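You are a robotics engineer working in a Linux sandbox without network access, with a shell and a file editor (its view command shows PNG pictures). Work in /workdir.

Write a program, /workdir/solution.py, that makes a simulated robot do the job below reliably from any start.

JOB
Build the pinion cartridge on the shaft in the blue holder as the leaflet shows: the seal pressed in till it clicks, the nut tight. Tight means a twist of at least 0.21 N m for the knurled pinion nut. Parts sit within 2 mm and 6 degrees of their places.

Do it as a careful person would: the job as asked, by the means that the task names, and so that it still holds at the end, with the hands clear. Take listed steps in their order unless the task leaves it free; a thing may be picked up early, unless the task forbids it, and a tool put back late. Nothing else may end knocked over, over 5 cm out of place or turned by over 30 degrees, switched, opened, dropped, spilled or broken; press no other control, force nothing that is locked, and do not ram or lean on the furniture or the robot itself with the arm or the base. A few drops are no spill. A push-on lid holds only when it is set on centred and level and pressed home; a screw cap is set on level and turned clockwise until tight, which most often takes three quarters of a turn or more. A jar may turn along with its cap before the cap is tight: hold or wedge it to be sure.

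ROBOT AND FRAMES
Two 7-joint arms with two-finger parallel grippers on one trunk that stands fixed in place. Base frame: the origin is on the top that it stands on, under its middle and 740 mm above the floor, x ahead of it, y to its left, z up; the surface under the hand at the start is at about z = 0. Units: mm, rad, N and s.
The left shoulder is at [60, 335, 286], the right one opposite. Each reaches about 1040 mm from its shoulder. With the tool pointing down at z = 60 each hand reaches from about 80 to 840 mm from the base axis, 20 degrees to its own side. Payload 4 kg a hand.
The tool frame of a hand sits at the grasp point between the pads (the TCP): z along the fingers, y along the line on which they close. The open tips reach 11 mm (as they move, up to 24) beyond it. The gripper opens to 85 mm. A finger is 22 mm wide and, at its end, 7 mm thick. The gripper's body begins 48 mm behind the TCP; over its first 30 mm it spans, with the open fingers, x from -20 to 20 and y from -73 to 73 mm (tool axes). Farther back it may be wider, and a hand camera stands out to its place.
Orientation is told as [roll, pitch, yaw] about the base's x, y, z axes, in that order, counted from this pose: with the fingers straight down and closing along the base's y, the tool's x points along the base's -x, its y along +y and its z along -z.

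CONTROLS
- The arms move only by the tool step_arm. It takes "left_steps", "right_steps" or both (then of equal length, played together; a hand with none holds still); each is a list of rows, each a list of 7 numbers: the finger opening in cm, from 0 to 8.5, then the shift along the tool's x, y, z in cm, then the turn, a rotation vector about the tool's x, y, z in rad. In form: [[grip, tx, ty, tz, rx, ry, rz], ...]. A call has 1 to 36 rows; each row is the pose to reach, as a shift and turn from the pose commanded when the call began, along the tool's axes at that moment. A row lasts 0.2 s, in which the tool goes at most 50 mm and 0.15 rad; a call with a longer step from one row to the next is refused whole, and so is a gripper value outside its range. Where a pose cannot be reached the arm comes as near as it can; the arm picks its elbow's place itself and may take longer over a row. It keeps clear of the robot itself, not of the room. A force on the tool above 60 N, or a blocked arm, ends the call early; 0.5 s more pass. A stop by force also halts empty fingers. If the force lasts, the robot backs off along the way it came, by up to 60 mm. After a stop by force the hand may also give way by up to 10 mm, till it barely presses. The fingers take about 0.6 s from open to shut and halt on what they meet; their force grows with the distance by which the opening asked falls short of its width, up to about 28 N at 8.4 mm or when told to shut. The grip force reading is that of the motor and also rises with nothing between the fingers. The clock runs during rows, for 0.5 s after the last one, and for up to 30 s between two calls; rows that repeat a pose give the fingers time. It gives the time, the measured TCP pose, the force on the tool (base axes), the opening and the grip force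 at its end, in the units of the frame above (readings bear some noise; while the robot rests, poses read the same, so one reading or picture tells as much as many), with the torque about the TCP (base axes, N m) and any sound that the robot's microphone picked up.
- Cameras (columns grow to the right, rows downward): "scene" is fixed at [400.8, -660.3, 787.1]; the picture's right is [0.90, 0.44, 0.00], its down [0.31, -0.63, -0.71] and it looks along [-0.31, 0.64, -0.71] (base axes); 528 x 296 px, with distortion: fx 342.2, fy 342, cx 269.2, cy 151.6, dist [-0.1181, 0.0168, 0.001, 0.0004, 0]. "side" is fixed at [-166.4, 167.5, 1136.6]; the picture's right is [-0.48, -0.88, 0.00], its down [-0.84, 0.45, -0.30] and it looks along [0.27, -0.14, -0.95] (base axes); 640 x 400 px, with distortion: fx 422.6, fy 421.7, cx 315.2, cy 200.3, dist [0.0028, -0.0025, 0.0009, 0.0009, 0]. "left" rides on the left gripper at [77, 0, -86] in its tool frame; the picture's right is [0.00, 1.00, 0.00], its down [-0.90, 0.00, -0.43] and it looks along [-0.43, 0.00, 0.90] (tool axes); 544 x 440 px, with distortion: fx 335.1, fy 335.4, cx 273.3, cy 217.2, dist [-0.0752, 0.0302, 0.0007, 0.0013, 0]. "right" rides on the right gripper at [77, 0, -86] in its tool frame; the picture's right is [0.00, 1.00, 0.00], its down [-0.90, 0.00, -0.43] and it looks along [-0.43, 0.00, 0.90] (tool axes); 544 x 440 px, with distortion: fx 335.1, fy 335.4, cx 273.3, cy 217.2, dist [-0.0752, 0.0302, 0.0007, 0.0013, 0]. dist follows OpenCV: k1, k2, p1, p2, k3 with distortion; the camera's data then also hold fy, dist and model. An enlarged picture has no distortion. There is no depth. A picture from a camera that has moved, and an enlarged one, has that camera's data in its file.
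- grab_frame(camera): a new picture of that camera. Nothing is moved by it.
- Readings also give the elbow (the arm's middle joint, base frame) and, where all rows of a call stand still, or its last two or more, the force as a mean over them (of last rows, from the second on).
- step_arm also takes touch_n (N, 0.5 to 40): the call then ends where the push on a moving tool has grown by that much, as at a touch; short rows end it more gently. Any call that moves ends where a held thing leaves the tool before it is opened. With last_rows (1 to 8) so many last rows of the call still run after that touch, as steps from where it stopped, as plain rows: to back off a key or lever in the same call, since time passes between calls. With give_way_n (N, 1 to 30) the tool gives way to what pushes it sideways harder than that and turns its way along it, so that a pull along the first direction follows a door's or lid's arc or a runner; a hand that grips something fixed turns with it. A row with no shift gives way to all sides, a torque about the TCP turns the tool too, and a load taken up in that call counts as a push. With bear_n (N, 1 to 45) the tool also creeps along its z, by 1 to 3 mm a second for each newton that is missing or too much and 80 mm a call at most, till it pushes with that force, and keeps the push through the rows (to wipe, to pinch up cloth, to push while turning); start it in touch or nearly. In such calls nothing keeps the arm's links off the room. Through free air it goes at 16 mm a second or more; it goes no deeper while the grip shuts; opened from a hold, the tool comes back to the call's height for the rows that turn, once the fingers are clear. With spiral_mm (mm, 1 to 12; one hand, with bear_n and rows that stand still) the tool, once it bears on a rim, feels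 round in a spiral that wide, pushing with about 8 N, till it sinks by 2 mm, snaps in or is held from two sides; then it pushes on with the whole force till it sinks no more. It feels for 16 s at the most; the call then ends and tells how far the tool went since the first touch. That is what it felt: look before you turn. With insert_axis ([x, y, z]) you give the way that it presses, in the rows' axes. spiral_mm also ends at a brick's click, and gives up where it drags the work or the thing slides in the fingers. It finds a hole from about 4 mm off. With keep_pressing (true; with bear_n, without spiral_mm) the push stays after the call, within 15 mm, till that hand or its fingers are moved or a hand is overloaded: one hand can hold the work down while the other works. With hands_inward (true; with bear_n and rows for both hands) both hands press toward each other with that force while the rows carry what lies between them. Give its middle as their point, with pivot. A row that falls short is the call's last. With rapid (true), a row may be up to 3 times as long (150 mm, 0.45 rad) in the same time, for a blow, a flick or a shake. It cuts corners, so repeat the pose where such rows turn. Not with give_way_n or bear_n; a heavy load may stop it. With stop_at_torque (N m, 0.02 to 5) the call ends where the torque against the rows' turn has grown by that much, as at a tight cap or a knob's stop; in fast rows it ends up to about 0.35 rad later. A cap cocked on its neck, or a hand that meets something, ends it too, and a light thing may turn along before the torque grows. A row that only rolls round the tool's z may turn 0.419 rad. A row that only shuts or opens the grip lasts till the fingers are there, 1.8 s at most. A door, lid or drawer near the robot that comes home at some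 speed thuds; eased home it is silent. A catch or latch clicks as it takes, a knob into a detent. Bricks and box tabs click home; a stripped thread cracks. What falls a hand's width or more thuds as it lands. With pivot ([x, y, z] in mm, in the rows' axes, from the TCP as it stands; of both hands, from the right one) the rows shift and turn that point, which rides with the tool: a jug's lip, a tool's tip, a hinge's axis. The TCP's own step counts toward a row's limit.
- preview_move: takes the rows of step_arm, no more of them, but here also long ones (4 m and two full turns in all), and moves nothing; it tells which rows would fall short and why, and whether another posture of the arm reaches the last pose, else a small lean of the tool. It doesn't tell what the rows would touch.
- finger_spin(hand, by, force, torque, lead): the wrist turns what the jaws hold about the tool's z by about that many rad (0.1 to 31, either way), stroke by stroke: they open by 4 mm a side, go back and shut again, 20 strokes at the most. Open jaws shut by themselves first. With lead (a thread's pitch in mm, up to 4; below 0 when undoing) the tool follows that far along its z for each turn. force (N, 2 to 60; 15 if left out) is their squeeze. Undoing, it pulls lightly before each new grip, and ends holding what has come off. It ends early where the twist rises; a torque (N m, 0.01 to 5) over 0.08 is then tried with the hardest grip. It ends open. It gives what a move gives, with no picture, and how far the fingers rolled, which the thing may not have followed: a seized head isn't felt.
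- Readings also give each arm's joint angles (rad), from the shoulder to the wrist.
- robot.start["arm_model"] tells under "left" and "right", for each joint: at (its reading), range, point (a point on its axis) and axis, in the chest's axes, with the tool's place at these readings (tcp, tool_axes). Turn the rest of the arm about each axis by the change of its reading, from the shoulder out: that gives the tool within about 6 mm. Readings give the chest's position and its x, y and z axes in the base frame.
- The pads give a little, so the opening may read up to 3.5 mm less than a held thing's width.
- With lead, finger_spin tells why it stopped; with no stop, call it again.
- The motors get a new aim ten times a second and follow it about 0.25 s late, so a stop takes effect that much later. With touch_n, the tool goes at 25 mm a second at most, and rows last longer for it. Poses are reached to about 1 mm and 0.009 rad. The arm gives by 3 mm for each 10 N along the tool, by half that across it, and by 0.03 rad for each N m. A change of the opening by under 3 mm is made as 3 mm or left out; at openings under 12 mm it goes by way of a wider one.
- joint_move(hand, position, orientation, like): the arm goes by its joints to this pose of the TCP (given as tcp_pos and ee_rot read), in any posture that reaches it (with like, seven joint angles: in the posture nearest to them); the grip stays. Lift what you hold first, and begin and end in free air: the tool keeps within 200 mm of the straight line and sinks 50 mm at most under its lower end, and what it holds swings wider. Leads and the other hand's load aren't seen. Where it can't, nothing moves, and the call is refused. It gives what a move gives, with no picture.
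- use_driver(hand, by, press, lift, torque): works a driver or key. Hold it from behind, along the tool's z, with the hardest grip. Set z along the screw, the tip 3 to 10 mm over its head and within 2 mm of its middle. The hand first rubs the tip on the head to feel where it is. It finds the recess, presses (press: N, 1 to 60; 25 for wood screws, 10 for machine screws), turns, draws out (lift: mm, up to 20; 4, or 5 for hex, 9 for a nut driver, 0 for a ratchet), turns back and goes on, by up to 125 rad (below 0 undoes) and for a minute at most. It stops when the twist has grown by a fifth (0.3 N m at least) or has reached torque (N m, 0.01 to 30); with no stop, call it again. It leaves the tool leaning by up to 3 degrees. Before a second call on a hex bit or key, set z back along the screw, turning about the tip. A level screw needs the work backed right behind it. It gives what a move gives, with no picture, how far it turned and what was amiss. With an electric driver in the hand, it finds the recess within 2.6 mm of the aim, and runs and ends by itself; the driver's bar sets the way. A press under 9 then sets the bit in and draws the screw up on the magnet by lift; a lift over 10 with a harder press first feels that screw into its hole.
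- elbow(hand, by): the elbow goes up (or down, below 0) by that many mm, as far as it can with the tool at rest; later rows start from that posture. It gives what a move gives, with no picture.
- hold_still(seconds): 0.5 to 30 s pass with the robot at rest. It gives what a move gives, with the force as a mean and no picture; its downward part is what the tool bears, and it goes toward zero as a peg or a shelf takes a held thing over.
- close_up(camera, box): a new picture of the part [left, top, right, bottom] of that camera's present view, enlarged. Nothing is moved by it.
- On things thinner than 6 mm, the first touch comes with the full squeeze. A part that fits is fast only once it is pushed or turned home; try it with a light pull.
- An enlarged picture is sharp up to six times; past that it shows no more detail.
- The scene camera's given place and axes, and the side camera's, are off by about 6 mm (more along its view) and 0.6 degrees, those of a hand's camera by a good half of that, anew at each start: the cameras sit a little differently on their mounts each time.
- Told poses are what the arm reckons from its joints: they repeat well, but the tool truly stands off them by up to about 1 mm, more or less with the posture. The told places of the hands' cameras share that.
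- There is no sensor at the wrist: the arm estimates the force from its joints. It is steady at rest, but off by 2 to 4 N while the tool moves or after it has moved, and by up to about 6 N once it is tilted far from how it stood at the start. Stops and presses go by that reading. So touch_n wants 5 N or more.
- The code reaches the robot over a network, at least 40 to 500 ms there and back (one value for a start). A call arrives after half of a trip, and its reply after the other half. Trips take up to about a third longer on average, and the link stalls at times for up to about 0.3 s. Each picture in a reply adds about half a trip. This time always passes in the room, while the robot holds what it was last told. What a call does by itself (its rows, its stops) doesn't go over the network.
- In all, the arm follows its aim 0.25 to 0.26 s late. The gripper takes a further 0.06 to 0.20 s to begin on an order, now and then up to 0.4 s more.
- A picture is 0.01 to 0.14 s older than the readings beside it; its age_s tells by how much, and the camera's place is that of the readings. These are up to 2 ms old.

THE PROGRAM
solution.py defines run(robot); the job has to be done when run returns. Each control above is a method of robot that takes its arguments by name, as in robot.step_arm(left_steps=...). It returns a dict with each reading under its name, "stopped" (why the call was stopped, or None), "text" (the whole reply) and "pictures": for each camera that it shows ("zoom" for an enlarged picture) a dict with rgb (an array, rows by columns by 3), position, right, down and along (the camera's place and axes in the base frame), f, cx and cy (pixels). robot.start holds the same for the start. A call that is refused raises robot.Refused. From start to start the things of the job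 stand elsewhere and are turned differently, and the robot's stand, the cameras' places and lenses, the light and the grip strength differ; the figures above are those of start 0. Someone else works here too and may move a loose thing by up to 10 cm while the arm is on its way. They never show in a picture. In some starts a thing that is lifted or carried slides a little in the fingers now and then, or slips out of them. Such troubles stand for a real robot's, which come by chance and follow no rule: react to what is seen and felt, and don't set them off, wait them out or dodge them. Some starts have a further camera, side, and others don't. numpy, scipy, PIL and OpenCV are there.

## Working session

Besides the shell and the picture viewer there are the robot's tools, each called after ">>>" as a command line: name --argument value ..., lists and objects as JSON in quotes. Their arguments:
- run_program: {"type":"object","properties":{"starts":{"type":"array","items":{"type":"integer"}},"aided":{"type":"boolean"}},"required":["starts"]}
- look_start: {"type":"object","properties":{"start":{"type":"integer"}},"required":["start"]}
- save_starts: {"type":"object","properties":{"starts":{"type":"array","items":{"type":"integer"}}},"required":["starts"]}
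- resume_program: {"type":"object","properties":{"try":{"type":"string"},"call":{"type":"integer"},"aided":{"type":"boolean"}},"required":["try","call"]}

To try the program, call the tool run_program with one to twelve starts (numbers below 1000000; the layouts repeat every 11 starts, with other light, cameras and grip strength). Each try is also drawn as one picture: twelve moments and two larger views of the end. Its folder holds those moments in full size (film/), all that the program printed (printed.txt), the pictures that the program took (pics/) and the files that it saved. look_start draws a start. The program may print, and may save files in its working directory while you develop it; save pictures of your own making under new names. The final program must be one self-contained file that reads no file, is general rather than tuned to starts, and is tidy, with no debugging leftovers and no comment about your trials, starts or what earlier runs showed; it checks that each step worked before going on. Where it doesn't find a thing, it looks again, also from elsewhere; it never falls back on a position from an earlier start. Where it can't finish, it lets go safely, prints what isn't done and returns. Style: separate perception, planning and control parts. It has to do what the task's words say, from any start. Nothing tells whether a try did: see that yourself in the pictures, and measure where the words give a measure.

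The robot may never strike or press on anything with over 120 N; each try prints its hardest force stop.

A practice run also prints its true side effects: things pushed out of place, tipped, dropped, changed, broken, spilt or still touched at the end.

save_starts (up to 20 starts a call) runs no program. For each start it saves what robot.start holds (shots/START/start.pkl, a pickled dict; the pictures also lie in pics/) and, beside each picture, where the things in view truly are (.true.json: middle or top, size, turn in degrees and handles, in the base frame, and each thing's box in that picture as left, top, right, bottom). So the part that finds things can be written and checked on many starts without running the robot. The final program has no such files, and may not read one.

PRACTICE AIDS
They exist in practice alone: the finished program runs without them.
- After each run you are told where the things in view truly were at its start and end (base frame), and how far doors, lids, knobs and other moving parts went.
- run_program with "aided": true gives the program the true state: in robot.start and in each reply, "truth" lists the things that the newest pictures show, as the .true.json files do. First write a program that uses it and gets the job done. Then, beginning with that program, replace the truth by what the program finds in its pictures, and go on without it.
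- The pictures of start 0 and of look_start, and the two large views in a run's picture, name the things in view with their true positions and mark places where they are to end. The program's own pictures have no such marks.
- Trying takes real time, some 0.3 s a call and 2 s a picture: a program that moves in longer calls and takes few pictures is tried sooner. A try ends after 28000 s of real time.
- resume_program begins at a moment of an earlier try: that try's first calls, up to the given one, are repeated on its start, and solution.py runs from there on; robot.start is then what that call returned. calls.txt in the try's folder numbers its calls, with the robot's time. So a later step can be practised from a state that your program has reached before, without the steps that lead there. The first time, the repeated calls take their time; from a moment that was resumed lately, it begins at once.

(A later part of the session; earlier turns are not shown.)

```bash
cd /workdir && cat src/job.py
```

```text
import sys
from contextlib import suppress
from functools import partial
from scout import *

ATTEMPTS = 8
CLEAR_HEIGHT = 195.0    # the TCP's height at which fingers and part are clear of the shaft
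SEAL_FORCES = (24, 32, 40)
NUT_TORQUES = (0.3, 0.25)


class Job:
    """Builds the cartridge step by step; each step checks its result and raises Trouble where it failed."""

    def __init__(self, robot):
        self.planner = Planner(robot.start)
        self.arms = {hand: Arm(robot, self.planner, hand) for hand in HANDS}
        self.bench = Bench(self.planner)
        self.tactics = Tactics(self.planner, self.bench)
        self.scout = Scout(robot, self.planner, self.arms, self.bench, self.tactics)

    def steps(self):
        yield 'find the holder and the parts', self.survey
        for part in LEAFLET_ORDER:
            yield f'fit the {part.name}', partial(self.fit, part)
            if part is SEAL:
                yield 'press the seal in', self.press_seal
        yield 'tighten the nut', self.tighten

    def persist(self, name, step):
        """Try a step till it works, each time another way; returns whether it did."""
        self.planner.missed.clear()
        for attempt in range(ATTEMPTS):
            self.planner.whim = 0.6 * attempt
            try:
                step()
                return True
            except Trouble as trouble:
                print(f'Trying to {name}: {trouble}.')
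                log('TROUBLE', name, trouble)  # dbg
                self.empty_hands()
        return False

    def survey(self):
        self.scout.search(LEAFLET_ORDER)
        if self.bench.tip is None or len(self.bench.places) < len(LEAFLET_ORDER) - 1:
            raise Trouble('not everything was found')
        self.bench.close_survey()

    def fit(self, part):
        """Bring a part to the shaft, unless it has got there already, and see that it lies in its place."""
        bench, camera = self.bench, None
        if not bench.left_near_shaft(part):
            arm, phase = self.fetch(part)
            self.mount(arm, part, phase)
            camera = arm if abs(arm.lean - LOOK_LEANS[0]) < 0.16 else None
        if not self.inspect(part, part.seat, camera):
            if not bench.is_threaded(part):
                self.scout.search([part])
            if part in bench.places:
                raise Trouble('it has fallen beside the shaft')
            self.nudge(part)
        bench.fitted.append(part)
        bench.update()

    def fetch(self, part):
        """Get the part into a hand, held so that it can go on the shaft."""
        bench, ready = self.bench, self.scout.mounts
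        self.scout.search([part])
        if part not in bench.places:
            raise Trouble('it was not found')
        if bench.places[part][2] < part.shelf - 7:
            flat, rib = part.lying_flat(), bench.first_places[part]
            self.set_down(self.pick(flat, self.tactics.shift(flat, rib, np.radians([0, 5, -5, 10]), ready))[0], rib)
        stances = self.tactics.carry(part, bench.places[part], ready)
        if all(map(self.planner.misses, stances)):
            stances, spot = self.tactics.relay(part, ready)
            log('RELAY', spot)  # dbg
            self.set_down(self.pick(part, stances)[0], spot)
            stances = self.tactics.carry(part, spot, ready)
        return self.pick(part, stances)

    def sight_loose(self, arm, part, within):
        """Look at a part that lies under the hand, and note its exact place."""
        bench, foot = self.bench, self.bench.places[part]
        view = self.scout.look(arm, foot + part.height * UP, part.radius + within + 2)
        seen = locate(view, part.rings, foot, within, (0, -foot[2]) if foot[2] else (0,), rise=5)
        log('loose', seen.foot, seen.match, seen.ring_match)  # dbg
        if seen.match < 0.5:
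            bench.forget(part)
            raise Trouble('it is no longer where it was')
        other_level = arm.hand in self.scout.mounts and abs(seen.foot[2] - foot[2]) > 4
        bench.note(part, view.level(seen.foot, max(seen.foot[2], 0) if other_level else foot[2]))
        return view, seen

    def pick(self, part, stances):
        """Take a loose part; returns the arm and the turn from the tool's yaw to the part's bolt holes."""
        bench = self.bench
        if stances and stances[0].hand not in self.scout.mounts:
            self.scout.calibrate(stances[0].hand)
        arm, stance = self.scout.take(stances, part.opening)
        log('pick', arm.hand, stance.yaw, stance.lean, stance.cost, stance.postures[0])  # dbg
        offset = hold_offset(stance.turns[0], stance.lean, part)
        view, seen = self.sight_loose(arm, part, 14)
        phase = hole_phase(view, part, seen)[0] - stance.yaw if part.holes else 0.0
        hold = bench.places[part] + offset
        arm.move(hold + (part.height - part.hold + 12) * UP)
        if arm.feel(hold, speed=22) and arm.tcp[2] > hold[2] + 1.5:
            bench.forget_around(hold)
            raise Trouble('the fingers met something on the way down')
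        self.sight_loose(arm, part, 6)
        if np.linalg.norm(bench.places[part] + offset - hold) > (2.5 if arm.hand in self.scout.mounts else 4):
            raise Trouble('it has shifted between the fingers')
        bench.forget(part)
        arm.grasp(part, stance.lean)
        arm.move(hold + 15 * UP, speed=30)
        arm.move(stance.points[0], speed=80)
        return arm, phase

    def set_down(self, arm, spot):
        """Put the held part down gently on a free spot."""
        part = arm.part
        _, stance = self.scout.take(self.tactics.on_bench(arm.hand, part, spot, [arm.lean]))
        arm.move(stance.points[1] + 5 * UP)
        arm.feel(stance.points[2] - 1.5 * UP)
        arm.release()
        self.bench.note(part, spot)
        arm.move(stance.points[0])

    def sight_held(self, arm, part):
        """The held part, and the shaft's tip seen through its bore."""
        foot = arm.tcp - hold_offset(arm.axes, arm.lean, part)
        view = self.scout.look(arm, foot + part.height * UP, min(part.radius, 30) + 7)
        squash = arm.axes @ np.diag([1, (arm.width + 1) / part.width if part.soft else 1, 1]) @ arm.axes.T
        held = locate(view.unsquashed(foot, squash), part.rings, foot, 6, (0, -4), rise=2.5, sway=0.02)
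        held.foot = foot + squash @ (held.foot - foot)
        tip = locate(view, TIP_RINGS, self.bench.tip, 3, rise=0.3)
        log('held', held.foot - foot, np.degrees(held.tilt), held.match, 'tip', tip.foot, tip.match)  # dbg
        return view, held, tip

    def align(self, arm, part, height, least_match):
        """Centre the held part on the shaft with its foot at this height; returns its last sighting."""
        bench = self.bench
        for count in range(7):
            view, held, tip = self.sight_held(arm, part)
            if held.match < least_match:
                raise Trouble('it does not sit in the fingers as it should')
            bench.note_tip(tip)
            miss = (bench.centre_for(part) - held.foot) * [1, 1, 0]
            turn = wrap(bench.phase - hole_phase(view, part, held)[0], SIXTH) if part is FLANGE else 0.0
            log('miss', miss, np.degrees(turn))  # dbg
            centred = max(np.linalg.norm(miss), 13 * abs(turn)) < part.leeway + 0.06 * count
            if centred and tip.match > 0.45 and held.foot[2] < height + 6:
                return held
            (aim, axes), = arm.arc(held.foot, [turn])
            aim = aim + 0.75 * miss + (height - held.foot[2]) * UP
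            # Each correction ends with the same short descent, so that the joints' play is taken up as on the way down.
            arm.follow(arm.line(aim + 6 * UP, axes, speed=40, eased=True) + [(aim + rise * UP, axes) for rise in (3, 0)])
        raise Trouble('it could not be centred on the shaft')

    def lower(self, arm, part):
        """Feel the held part down the shaft; where it catches, centre it anew and ease it past."""
        height, least_match = part.hover, 0.45
        for count in range(4):
            held = self.align(arm, part, height, least_match)
            if held.foot[2] < part.lowest + 3.5:
                return
            above, least_match = arm.tcp[2] - held.foot[2], max(least_match, held.match - 0.2)
            if part.gate:
                arm.feel(np.append(arm.aim[:2], min(part.gate + 2.5 + above, arm.aim[2])))
                arm.wind(part.gate - 2.5 + above, 0.8)
                log('wound', arm.tcp[2] - above, arm.force)  # dbg
            for stir in (0, 0.6, 1.2)[:count + 1]:
                if stir:
                    arm.follow(arm.stirring(self.bench.axis, stir))
                arm.feel(np.append(arm.aim[:2], part.lowest + above))
                caught = arm.tcp[2] - above
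                log('down', caught, 'wanted', part.lowest, arm.force)  # dbg
                if caught < max(part.lowest, part.seat) + 2.5:
                    return
            height = caught + 3 if caught > 110 else part.hover
            arm.rise(height + above, speed=40)
        raise Trouble('it does not go down the shaft')

    def mount(self, arm, part, phase):
        """Carry the held part over the shaft, lower it to its place and let go."""
        bench = self.bench
        yaws = bench.phase - phase + SIXTH * np.arange(6) if part.holes else ALL_YAWS
        _, stance = self.scout.take(self.tactics.on_shaft(arm.hand, part, yaws, [arm.lean]))
        log('mount', stance.yaw, stance.cost, stance.postures[0])  # dbg
        arm.move(stance.points[0] - 24 * UP, speed=80)
        self.lower(arm, part)
        self.sight_held(arm, part)  # dbg
        if part is NUT:
            arm.follow(arm.arc(bench.axis + arm.aim - arm.tcp, np.linspace(0, -NUT_FIRST_TURN, 15)[1:]))
        arm.release()
        bench.last_places[part] = bench.axis
        arm.move(np.append(arm.aim[:2], max(arm.aim[2] + 20, 150)))

    def inspect(self, part, seat, arm=None):
        """Look down on the shaft, by default with the nearest camera; returns whether the part lies at this height."""
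        bench = self.bench
        if arm is None:
            arm, _ = self.scout.take(self.tactics.over_shaft(self.scout.mounts, (170,), 85), 85)
        view = self.scout.look(arm, bench.axis + (seat + part.height) * UP, min(part.radius, 30) + 10)
        arm.rise(CLEAR_HEIGHT)
        bench.note_tip(locate(view, TIP_RINGS, bench.tip, 4, rise=0.3))
        phase, clear = spline_phase(view, bench.tip)
        if clear > 0.2 and LEAFLET_ORDER.index(part) < LEAFLET_ORDER.index(FLANGE):
            bench.phase = phase
        if part is CAGE:
            bench.note_mouth(locate(view, CAGE.rings, bench.axis + seat * UP, 3, rise=0.5))
        log('inspect', part.name, 'tip', bench.tip, np.degrees(phase), clear, bench.mouth)  # dbg
        return lies_on(view, part, bench.axis + seat * UP)

    def nudge(self, part):
        """Ease down a part that hangs on the shaft, with a light, stirring push of both finger tips."""
        bench, top = self.bench, part.seat + part.rings[0][1]
        opening = 33 if part is SMALL_CUP else max(part.rings[0][0] + part.rings[-1][0] - 6, 27)
        arm, stance = self.scout.take(self.tactics.over_shaft(
            self.scout.mounts, (170, top - 5, top - 5), opening, (0, 0, -NUDGE_TURN)), opening)
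        arm.move(np.append(arm.aim[:2], arm.aim[2] - 170 + min(SHAFT_TOP + part.height + 4, 170)))
        if not arm.feel(stance.points[1], speed=22):
            bench.last_places[part] = bench.tip
            raise Trouble('it is not on the shaft')
        log('nudge touch', arm.tcp[2] - stance.points[1][2] - 5)  # dbg
        arm.bear(min(8 + 12 * self.planner.whim, 30), arm.stirring(bench.axis, 0.8, -NUDGE_TURN))
        proud = arm.tcp[2] - stance.points[1][2] - 5
        log('nudged', proud, arm.force)  # dbg
        arm.rise(stance.points[0][2])
        if not (self.inspect(part, part.seat, arm) or abs(proud) < 1.5 and bench.is_threaded(part)):
            raise Trouble('it does not lie in its place')

    def press_seal(self):
        """Push on the seal's rim with both finger tips, harder and harder till it clicks."""
        top = SEAL.seat + SEAL.rings[0][1]
        arm, stance = self.scout.take(
            self.tactics.over_shaft(self.scout.mounts, (170, top + 8, top - 5), PRESS_OPENING), PRESS_OPENING)
        arm.move(stance.points[1])
        arm.feel(stance.points[2])
        for force in SEAL_FORCES:
            if not self.clicked():
                arm.bear(force)
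                log('pressed', force, arm.tcp[2] - stance.points[2][2] + top - 5, arm.sounds)  # dbg
        arm.rise(CLEAR_HEIGHT)
        if not self.clicked():
            raise Trouble('no click was heard')

    def clicked(self):
        return any('snap' in arm.sounds for arm in self.arms.values())

    def tighten(self):
        """Run the nut down, stroke by stroke, till the wrist feels the torque twice with the nut at the bottom."""
        arm, stance = self.scout.take(self.tactics.round_nut(self.scout.mounts), NUT.width + 16)
        log('spin', arm.hand, stance.yaw, stance.lean, stance.cost, stance.postures[1])  # dbg
        turned, stops = 0.0, 0
        while stops < 2 and turned < 60:
            arm.move(stance.points[1], stance.turns[1], spin=0.7)
            rolled, stopped = arm.spin(2.3 if stance.lean else 7.0, NUT_TORQUES[turned > 44])
            turned, stops = turned + max(rolled, 0.5), stops + 1 if stopped else 0
            log('spun', rolled, stopped, turned, nut_truth(self))  # dbg
        arm.rise(CLEAR_HEIGHT)
        if stops < 2:
            raise Trouble('it did not get tight')
        if not self.inspect(NUT, NUT_TIGHT):
            raise Trouble('it is not down on the washer')

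    def empty_hands(self):
        """Put down what the hands still hold, and lift them clear."""
        bench = self.bench
        for arm in self.arms.values():
            part = arm.part
            with suppress(Trouble):
                if part and arm.holds(part):
                    arm.rise(CLEAR_HEIGHT, speed=60)
                    for spot in [bench.last_places[part], *bench.free_spots(part, arm.tcp)[:12:3]]:
                        if self.tactics.on_bench(arm.hand, part, spot, [arm.lean]):
                            self.set_down(arm, spot)
                            break
            if arm.part:
                bench.last_places[part] = arm.tcp - hold_offset(arm.axes, arm.lean, part)
                arm.release()
            elif arm.width > arm.opening + 2:
                arm.grip(arm.width + 14)
            with suppress(Trouble):
                arm.rise(CLEAR_HEIGHT)

    def stand_clear(self):
        self.empty_hands()
        for arm in self.arms.values():
            with suppress(Trouble):
                arm.rise(CLEAR_HEIGHT + 70)


def run(robot):
    robot = spy(robot)  # dbg
    job = Job(robot)
    steps = list(job.steps())
    steps = resume(job, robot, steps)  # dbg
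    while steps and job.persist(*steps[0]):
        checkpoint(job, robot, steps)  # dbg
        del steps[0]
    job.stand_clear()
    print('Not done: ' + ', '.join(name for name, _ in steps) + '.' if steps else 'The cartridge is built.')
```

```bash
cd /workdir && cat src/control.py src/bench.py src/tactics.py
```

```text
from plan import *
from parts import *


TOUCH = 6.0


class Trouble(Exception):
    """A step did not work out; the caller may try it another way."""


class Refusal(Trouble):
    """The robot did not accept a call."""


class Dropped(Trouble):
    """The held part has left the fingers."""


class Arm:
    """Moves one hand in the base frame and keeps its latest readings."""

    def __init__(self, robot, planner, hand):
        self.robot, self.planner, self.hand = robot, planner, hand
        self.reading = robot.start
        self.aim, self.aim_axes = self.tcp, self.axes
        self.opening = min(self.width, 85.0)
        self.part = None
        self.lean = 0.0
        self.sounds = ''

    @property
    def tcp(self):
        return np.array(self.reading[self.hand + '_tcp_pos'], float)

    @property
    def axes(self):
        return from_rpy(self.reading[self.hand + '_ee_rot'])

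    @property
    def width(self):
        return self.reading[self.hand + '_gripper_width']

    @property
    def force(self):
        return np.array(self.reading[self.hand + '_ft_force'], float)

    def holds(self, part):
        """Whether something keeps the fingers from closing; a soft part lets them close, but not without force."""
        if part.soft:
            return self.reading[self.hand + '_grip_force'] > 0.9
        return self.width > part.width - part.squeeze + 4

    def call(self, control, **arguments):
        try:
            self.reading = getattr(self.robot, control)(**arguments)
        except self.robot.Refused as refusal:
            raise Refusal(f'{control} was refused: {refusal}') from None
        for hand in HANDS:
            self.planner.posture[hand] = np.array(self.reading[hand + '_joint angles'])
        self.sounds += self.reading.get('heard') or ''
        stopped = self.reading['stopped']
        if self.part and ('left the tool' in (stopped or '') or not self.holds(self.part)):
            self.aim, self.aim_axes = self.tcp, self.axes
            raise Dropped(f'the {self.part.name} slipped out of the fingers')
        return stopped

    def rows(self, poses):
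        back = self.aim_axes.T
        return [[float(v) for v in (self.opening / 10, *(back @ (tcp - self.aim) / 10), *rotvec(back @ axes))]
                for tcp, axes in poses]

    def follow(self, poses, **options):
        """Run through the poses, one a row; returns why it stopped early, or None."""
        stopped = self.call('step_arm', **{self.hand + '_steps': self.rows(poses)}, **options)
        if stopped or 'bear_n' in options or np.linalg.norm(self.tcp - poses[-1][0]) > 3:
            line = poses[-1][0] - self.aim
            line = unit(line) if np.linalg.norm(line) > 0.5 else UP
            reached = self.aim + line * (line @ (self.tcp - self.aim))
            self.aim = reached if np.linalg.norm(reached - self.tcp) < 1.5 else self.tcp
            if np.linalg.norm(rotvec(self.aim_axes.T @ self.axes)) > 0.015:
                self.aim_axes = self.axes
        else:
            self.aim, self.aim_axes = poses[-1]
        return stopped

    def line(self, tcp, axes=None, speed=150.0, spin=0.6, eased=False):
        """Poses along the straight line to a pose, at speed mm/s and spin rad/s; eased, they start and end softly."""
        turn = np.zeros(3) if axes is None else rotvec(axes @ self.aim_axes.T)
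        count = max(np.linalg.norm(tcp - self.aim) / speed, np.linalg.norm(turn) / spin) / 0.2
        shares = np.linspace(0, 1, int(np.clip(np.ceil(1.5 * count + 3 if eased else count), 1, 36)) + 1)[1:]
        return [(self.aim + (tcp - self.aim) * share, rot(turn * share) @ self.aim_axes)
                for share in (shares ** 2 * (3 - 2 * shares) if eased else shares)]

    def move(self, tcp, axes=None, speed=150.0, spin=0.6):
        """A straight move through free air."""
        stopped = self.follow(self.line(tcp, axes, speed, spin, eased=self.part is not None))
        if stopped or np.linalg.norm(self.tcp - tcp) > 6:
            raise Trouble(f'the {self.hand} hand did not get to its aim: {stopped}')

    def rise(self, height, speed=120.0):
        """Go straight up to this height, or as far as the arm can."""
        for _ in range(3):
            poses = self.line(np.append(self.aim[:2], height), speed=speed, eased=self.part is not None)
            if height < self.aim[2] + 1 or not self.follow(poses):
                return

    def feel(self, tcp, speed=12.0):
        """Go slowly toward a point; returns whether something was touched on the way."""
        return self.follow(self.line(tcp, speed=speed), touch_n=TOUCH) is not None

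    def wind(self, height, size):
        """Feel down to this height in small circles, so that a close fit finds its way before it catches."""
        shares, top = np.linspace(0, 1, 37)[1:], self.aim
        radii = size * np.minimum(1, 9 * np.minimum(shares, 1 - shares))
        shifts = np.stack([radii * np.cos(9 * np.pi * shares), radii * np.sin(9 * np.pi * shares), shares * (height - top[2])], 1)
        self.follow([(top + shift, self.aim_axes) for shift in shifts], touch_n=TOUCH)

    def bear(self, force, poses=None):
        """Push straight down with this force, while standing still or running through the poses."""
        self.follow(poses or [(self.aim, self.aim_axes)] * 8, bear_n=force, insert_axis=(-UP @ self.aim_axes).tolist())

    def arc(self, centre, angles):
        """Poses turned by these angles about the upright through centre."""
        return [(centre + turn @ (self.aim - centre), turn @ self.aim_axes) for turn in rot(np.outer(angles, UP))]

    def stirring(self, centre, size, turn=0.0):
        """Poses that circle by up to size mm and rock about the upright through centre, and turn on by turn rad."""
        shares = np.linspace(0, 1, 17)[1:]
        angles = 2 * np.pi * shares
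        shifts = size * np.sin(angles / 2)[:, None] * np.stack([np.cos(2 * angles), np.sin(2 * angles), 0 * angles], 1)
        poses = self.arc(centre, 0.13 * size * np.sin(angles) + turn * shares)
        return [(tcp + shift, axes) for (tcp, axes), shift in zip(poses, shifts)]

    def grip(self, opening):
        if abs(opening - self.opening) > 0.5:
            self.opening = float(np.clip(opening, 0, 85))
            self.follow([(self.aim, self.aim_axes)] * 2)

    def grasp(self, part, lean):
        """Close the fingers on a part, and check that they have it."""
        self.grip(part.width - part.squeeze)
        if not (self.holds(part) and (part.soft or -4 < self.width - part.width < 1.5)):
            raise Trouble(f'the fingers closed to {self.width:.0f} mm, which is not its width')
        self.part, self.lean = part, lean

    def release(self):
        """Open the fingers just clear of the held part."""
        part, self.part = self.part, None
        self.grip(part.opening)

    def spin(self, angle, torque):
        """Turn a nut on with the wrist; returns how far the fingers rolled and whether the torque was reached."""
        stopped = self.call('finger_spin', hand=self.hand, by=angle, force=20, torque=torque, lead=NUT_PITCH) or ''
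        self.aim, self.aim_axes, self.opening = self.tcp, self.axes, self.width
        return abs(self.reading['fingers rolled']), 'twist' in stopped

    def glide(self, posture):
        """Take the tool in rows along the path that it has when the joints go straight to this posture."""
        start = self.planner.posture[self.hand]
        path = np.linspace(start, posture, int(np.abs(posture - start).sum() / 0.045) + 2)
        poses = list(zip(*self.planner.arms[self.hand].forward(path)[2:]))
        for first in range(0, len(poses), 36):
            if self.follow(poses[first:first + 36]) or np.linalg.norm(self.tcp - poses[:first + 36][-1][0]) > 6:
                raise Trouble(f'the {self.hand} arm fell short on its way')

    def swing(self, posture):
        """Go by the joints to this posture; close by the robot's own body, where that is refused, go in rows."""
        _, _, tcp, axes = self.planner.arms[self.hand].forward(posture)
        try:
            stopped = self.call('joint_move', hand=self.hand, position=tcp[0].tolist(),
                                orientation=to_rpy(axes[0]).tolist(), like=posture.tolist())
        except Refusal:
            if (posture * self.planner.posture[self.hand])[1::4].min() < 0.03:
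                raise
            return self.glide(posture)
        self.aim, self.aim_axes = (self.tcp, self.axes) if stopped else (tcp[0], axes[0])
        if stopped or np.linalg.norm(self.tcp - tcp[0]) > 6:
            raise Trouble(f'the {self.hand} arm was stopped on its way: {stopped}')

    def travel(self, posture):
        """Find a clear way to the posture and take it."""
        planner = self.planner
        if np.abs(posture - planner.posture[self.hand]).max() < 0.004:
            return
        shape = hand_balls(self.width, self.part and (self.part.radius, max(self.part.hold, 0)))
        legs = planner.route(self.hand, posture, shape, np.vstack([planner.things, planner.tower]))
        if legs is None:
            raise Trouble(f'no clear way for the {self.hand} arm')
        for leg in legs:
            self.swing(leg)
from scipy.spatial import Delaunay
from plan import *
from parts import *

ALL_YAWS = np.radians(np.arange(-180, 180, 15))
FINE_YAWS = np.radians(np.arange(-180, 180, 10))


class Bench:
    """What is known of the work: where the shaft stands, what is on it, and where the loose parts lie."""

    def __init__(self, planner):
        self.planner = planner
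        self.tip = None
        self.phase = 0.0            # of the shaft's splines
        self.mouth = np.zeros(3)    # from the shaft's tip to the middle of the cage, which has some play
        self.holder_yaw = 0.0
        self.places = {}
        self.first_places = {}
        self.last_places = {}
        self.fitted = []

    @property
    def axis(self):
        return self.tip * [1, 1, 0]

    def note_holder(self, middle, yaw):
        self.tip, self.holder_yaw = np.append(middle, SHAFT_TOP), yaw
        self.planner.allow(middle + [[-330, -420], [330, 420]])
        self.update()

    def note(self, part, foot):
        self.places[part] = self.last_places[part] = foot
        self.first_places.setdefault(part, foot)
        self.update()

    def forget(self, part):
        self.places.pop(part, None)
        self.update()

    def forget_around(self, point):
        """Doubt the places of the parts near this point."""
        for part, foot in list(self.places.items()):
            if np.hypot(*(foot - point)[:2]) < 130:
                self.forget(part)

    def note_tip(self, seen):
        if seen.match > 0.55:
            self.tip = np.append(seen.foot[:2], SHAFT_TOP)

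    def note_mouth(self, seen):
        if seen.match > 0.55:
            self.mouth = (seen.foot - self.tip) * [1, 1, 0]

    def centre_for(self, part):
        """The point on which a part is centred: the small cup goes into the cage, the others go onto the shaft."""
        return self.tip + self.mouth * (part is SMALL_CUP)

    def left_near_shaft(self, part, within=45):
        last = self.last_places.get(part)
        return part not in self.places and last is not None and np.hypot(*(last - self.tip)[:2]) < within

    def is_threaded(self, part):
        """Whether the part left the fingers with the shaft already through its bore."""
        return self.left_near_shaft(part, 5) and self.last_places[part][2] < SHAFT_TOP - 2

    def close_survey(self):
        """With the parts found, the arms may go low between them."""
        xs = [foot[0] for foot in self.places.values()] + [self.tip[0]]
        self.planner.strip = np.array([min(xs) - 70, max(xs) + 70])
        self.planner.floor = 0.0

    def may_hold_part(self, point):
        return self.tip is None or 40 < np.hypot(*(point - self.tip)[:2]) < 560

    def likelihood(self, spots, parts):
        """How likely each spot is to hold what is missing: in front of the robot, round the holder, where it was."""
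        if self.tip is None:
            return np.exp(-(((spots[:, :2] - (160, 0)) / (110, 450)) ** 2).sum(1))
        around = 1 / (1 + (np.abs((spots - self.tip)[:, :2] / (200, 350)) ** 6).sum(1)) ** 2
        return sum(0.05 * around + 1 / (1 + (np.hypot(*(spots - self.last_places[part])[:, :2].T) / 120) ** 8)
                   if part in self.last_places else around for part in parts)

    def rib_posts(self):
        return np.array([(*foot[:2], 30, 0, part.shelf)
                         for part, foot in self.first_places.items() if part.shelf]).reshape(-1, 5)

    def board_yaws(self):
        """Turns of the tool at which the fingers close across the ribs, that is, along the board."""
        ribs = self.rib_posts()[:, :2]
        if len(ribs) < 2:
            return FINE_YAWS
        x, y = np.linalg.svd(ribs - ribs.mean(0))[2][0]
        return np.arctan2(y, x) + np.radians([side + turn for side in (90, 270) for turn in (-20, -10, 0, 10, 20)])

    def posts(self, without=None):
        """The loose parts, as upright posts."""
        return np.array([(*foot[:2], part.radius, 0, foot[2] + part.height)
                         for part, foot in self.places.items() if part != without]).reshape(-1, 5)

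    def shaft_posts(self):
        return np.array([(*self.tip[:2], radius, 0, top) for radius, top in SHAFT_STEPS])

    def free_spots(self, part, near):
        """Bare spots among the laid-out parts with room for this one, the nearest first."""
        corners = np.array([foot[:2] for foot in self.first_places.values()])
        spots = np.mgrid[-200:201:25, -350:351:25, 0:1].reshape(3, -1).T + self.axis
        posts = np.vstack([self.posts(without=part), self.rib_posts(), self.planner.tower, self.planner.fixed_posts])
        spots = spots[(Delaunay(corners).find_simplex(spots[:, :2]) >= 0)
                      & (post_gap(spots, posts).min(1) > part.radius + 22)]
        return spots[np.argsort(np.linalg.norm(spots - near, axis=1))]

    def update(self):
        """Tell the planner what stands on the bench."""
        self.planner.things = np.vstack([self.posts(), self.rib_posts()])
        if self.tip is None:
            return
        holder = np.array([(0, 0, 50, 0, 9), (0, 0, 38, 0, 42)] + [
            (sx * x, sy * y, r, 0, top) for sx in (-1, 1) for sy in (-1, 1)
            for x, y, r, top in ((41, 41, 11, 12), (36, 22, 15, 9), (22, 36, 15, 9))], float)
        holder[:, :2] = holder[:, :2] @ rot(self.holder_yaw * UP)[:2, :2].T + self.tip[:2]
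        stack = [(*self.tip[:2], part.width / 2, 0, part.seat + part.height) for part in self.fitted]
        stack += [(*self.tip[:2], CAGE.radius, 0, 53)] * (CAGE in self.fitted)
        self.planner.tower = np.vstack([holder, self.shaft_posts()] + stack)
from bench import *

LOOK_LEANS = np.radians([30, 26, 34, 38])
SHIFT_LEANS = np.radians([-30, -25, -20, -10, 0, 10, 20, 25, 30, 40])
SPIN_LEANS = np.radians([0, -3, 3, -5, 5, -7, 7, -10, 10])
SIXTH = np.pi / 3
NUT_FIRST_TURN = 1.1
NUDGE_TURN = 0.6
PRESS_OPENING = 42.0


def hold_offset(axes, leans, part):
    """From the part's foot to the TCP, so that the lower corners of the pads grip it a little past its middle."""
    slope = np.maximum(np.abs(np.tan(leans)), 1e-6)
    past = np.minimum(part.bite / slope, PAD_HALF_WIDTH * np.cos(leans))
    side = np.where(leans >= 0, 1., -1.)[..., None]
    corner = (part.hold - past * slope)[..., None] * UP - side * past[..., None] * unit(axes[..., 0] * [1, 1, 0])
    return corner + side * PAD_HALF_WIDTH * axes[..., 0] - tip_reach(part.gripped) * axes[..., 2]


class Tactics:
    """Chooses the hand and the stance for each step of the job."""

    def __init__(self, planner, bench):
        self.planner, self.bench = planner, bench

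    def upright(self, hand, part, foot, rises, yaws, leans, posts, twists=0):
        """Stances that hold the part level at these heights above foot, turned by twists about its axis."""
        rises, twists = np.broadcast_arrays(rises, twists)

        def waypoints(axes, leans):
            turns = rot(twists[:, None] * UP) @ axes
            return foot + hold_offset(turns, leans + 0 * rises, part) + rises[:, None] * UP, turns
        return self.planner.stances(hand, yaws, leans, waypoints, hand_balls(part.opening), posts,
                                    lambda leans: 6 * np.abs(leans - np.radians(part.leans[0])))

    def on_bench(self, hand, part, foot, leans):
        """Stances to take or to leave a loose part: above it, half way down, and round it."""
        on_rib = foot[2] > 11
        yaws = self.bench.board_yaws() if on_rib else FINE_YAWS
        posts = np.vstack([self.bench.posts(without=part), self.planner.tower, NO_POSTS if on_rib else self.bench.rib_posts()])
        return self.upright(hand, part, foot, (part.height - part.hold + 45, 15, 0), yaws, leans, posts)

    def on_shaft(self, hand, part, yaws, leans):
        """Stances to bring a part down over the shaft; for the nut, to give it its first turn too."""
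        posts = np.vstack([self.bench.posts(without=part), self.bench.shaft_posts()])
        twists = (0, 0, -NUT_FIRST_TURN / 2, -NUT_FIRST_TURN) if part is NUT else 0
        rises = (165, 130, 130, 130) if part is NUT else (165, 130, part.lowest)
        return self.upright(hand, part, self.bench.axis, rises, yaws, leans, posts, twists)

    def followed(self, firsts, seconds):
        """Those first stances that a second one can follow at the same lean, with the cost of that added."""
        found = []
        for lean in {second.lean for second in seconds}:
            matching = [second for second in seconds if second.lean == lean][:30]
            for first in [first for first in firsts if first.lean == lean][:40]:
                found.append(replace(first, cost=first.cost + min(
                    second.cost + 0.4 * self.planner.travel(first.postures[0], second.postures[0]) for second in matching)))
        return found

    def best_hand(self, options, ready):
        """From one list of stances for each hand, the one with the best stance; ready are the hands already in use."""
        return min(options, key=lambda stances: min(
            (self.planner.effort(stance) + (stance.hand not in ready) for stance in stances), default=np.inf))

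    def carry(self, part, foot, ready):
        """One hand's stances to take a part from foot to the shaft."""
        leans = np.radians(part.leans)
        return self.best_hand([self.followed(self.on_bench(hand, part, foot, leans),
                                             self.on_shaft(hand, part, ALL_YAWS, leans)) for hand in HANDS], ready)

    def shift(self, part, spot, leans, ready):
        """One hand's stances to take a part from where it lies to another spot."""
        return self.best_hand([self.followed(self.on_bench(hand, part, self.bench.places[part], leans),
                                             self.on_bench(hand, part, spot, leans)) for hand in HANDS], ready)

    def relay(self, part, ready):
        """Stances to take a part that is awkward to reach, and a spot for it that is not."""
        for spot in self.bench.free_spots(part, self.bench.places[part])[:60:3]:
            stances = self.carry(part, spot, ready) and self.shift(part, spot, SHIFT_LEANS, ready)
            if stances:
                return stances, spot
        return [], None

    def over_shaft(self, hands, heights, opening, twists=0):
        """Stances with the finger tips on either side of the shaft at these heights and the camera above it."""
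        heights, twists = np.broadcast_arrays(heights, twists)

        def waypoints(axes, leans):
            turns = rot(twists[:, None] * UP) @ axes
            corners = self.bench.axis + heights[:, None] * UP - 2.5 * unit(turns[..., 0] * [1, 1, 0])
            return corners + PAD_HALF_WIDTH * turns[..., 0] - tip_reach(opening) * turns[..., 2], turns
        posts = np.vstack([self.bench.posts(), self.bench.shaft_posts()])
        return [stance for hand in hands for stance in self.planner.stances(
            hand, ALL_YAWS, LOOK_LEANS, waypoints, hand_balls(max(opening, PRESS_OPENING)), posts,
            lambda leans: 12 * np.abs(leans - LOOK_LEANS[0]))]

    def round_nut(self, ready):
        """Stances as upright as may be, in which the wrist is free to roll both ways with the nut in the jaws."""
        for sweep in (1.3, 0.8, 0.4):
            rolls = rot(np.array([0, 0, 0.5, 1, 0, -0.5, -1])[:, None] * sweep * UP)
            rises = np.array([175] + [131] * 6)[:, None] * UP

            def waypoints(axes, leans):
                return self.bench.axis + rises - (tip_reach(NUT.width) - 6) * axes[..., 2], axes @ rolls
            stances = [stance for hand in HANDS for stance in self.planner.stances(
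                hand, ALL_YAWS, SPIN_LEANS, waypoints, hand_balls(NUT.width + 16), self.bench.posts(),
                lambda leans: 25 * np.abs(leans) + (hand not in ready))]
            if stances:
                return stances
        return []

    def round_tip(self, hand):
        """Stances that show the shaft's tip to the hand's camera from several sides and distances."""
        sights = np.array([(10, 0, 62)] * 4 + [(10, 35, 62), (10, -35, 62), (-10, 0, 125)], float)
        posts = np.vstack([self.planner.things, self.planner.tower])
        for roll in (0.55, 0.3):
            rolls = rot(np.array([0, roll, 0, -roll, 0, 0, 0])[:, None] * UP)

            def waypoints(axes, leans):
                turns = axes @ rolls
                return self.bench.tip - (turns @ sights[..., None])[..., 0], turns
            stances = self.planner.stances(hand, ALL_YAWS, np.radians([0, 10, 20, 30, 40]), waypoints,
                                           hand_balls(85), posts)
            if stances:
                return stances
        return []
```

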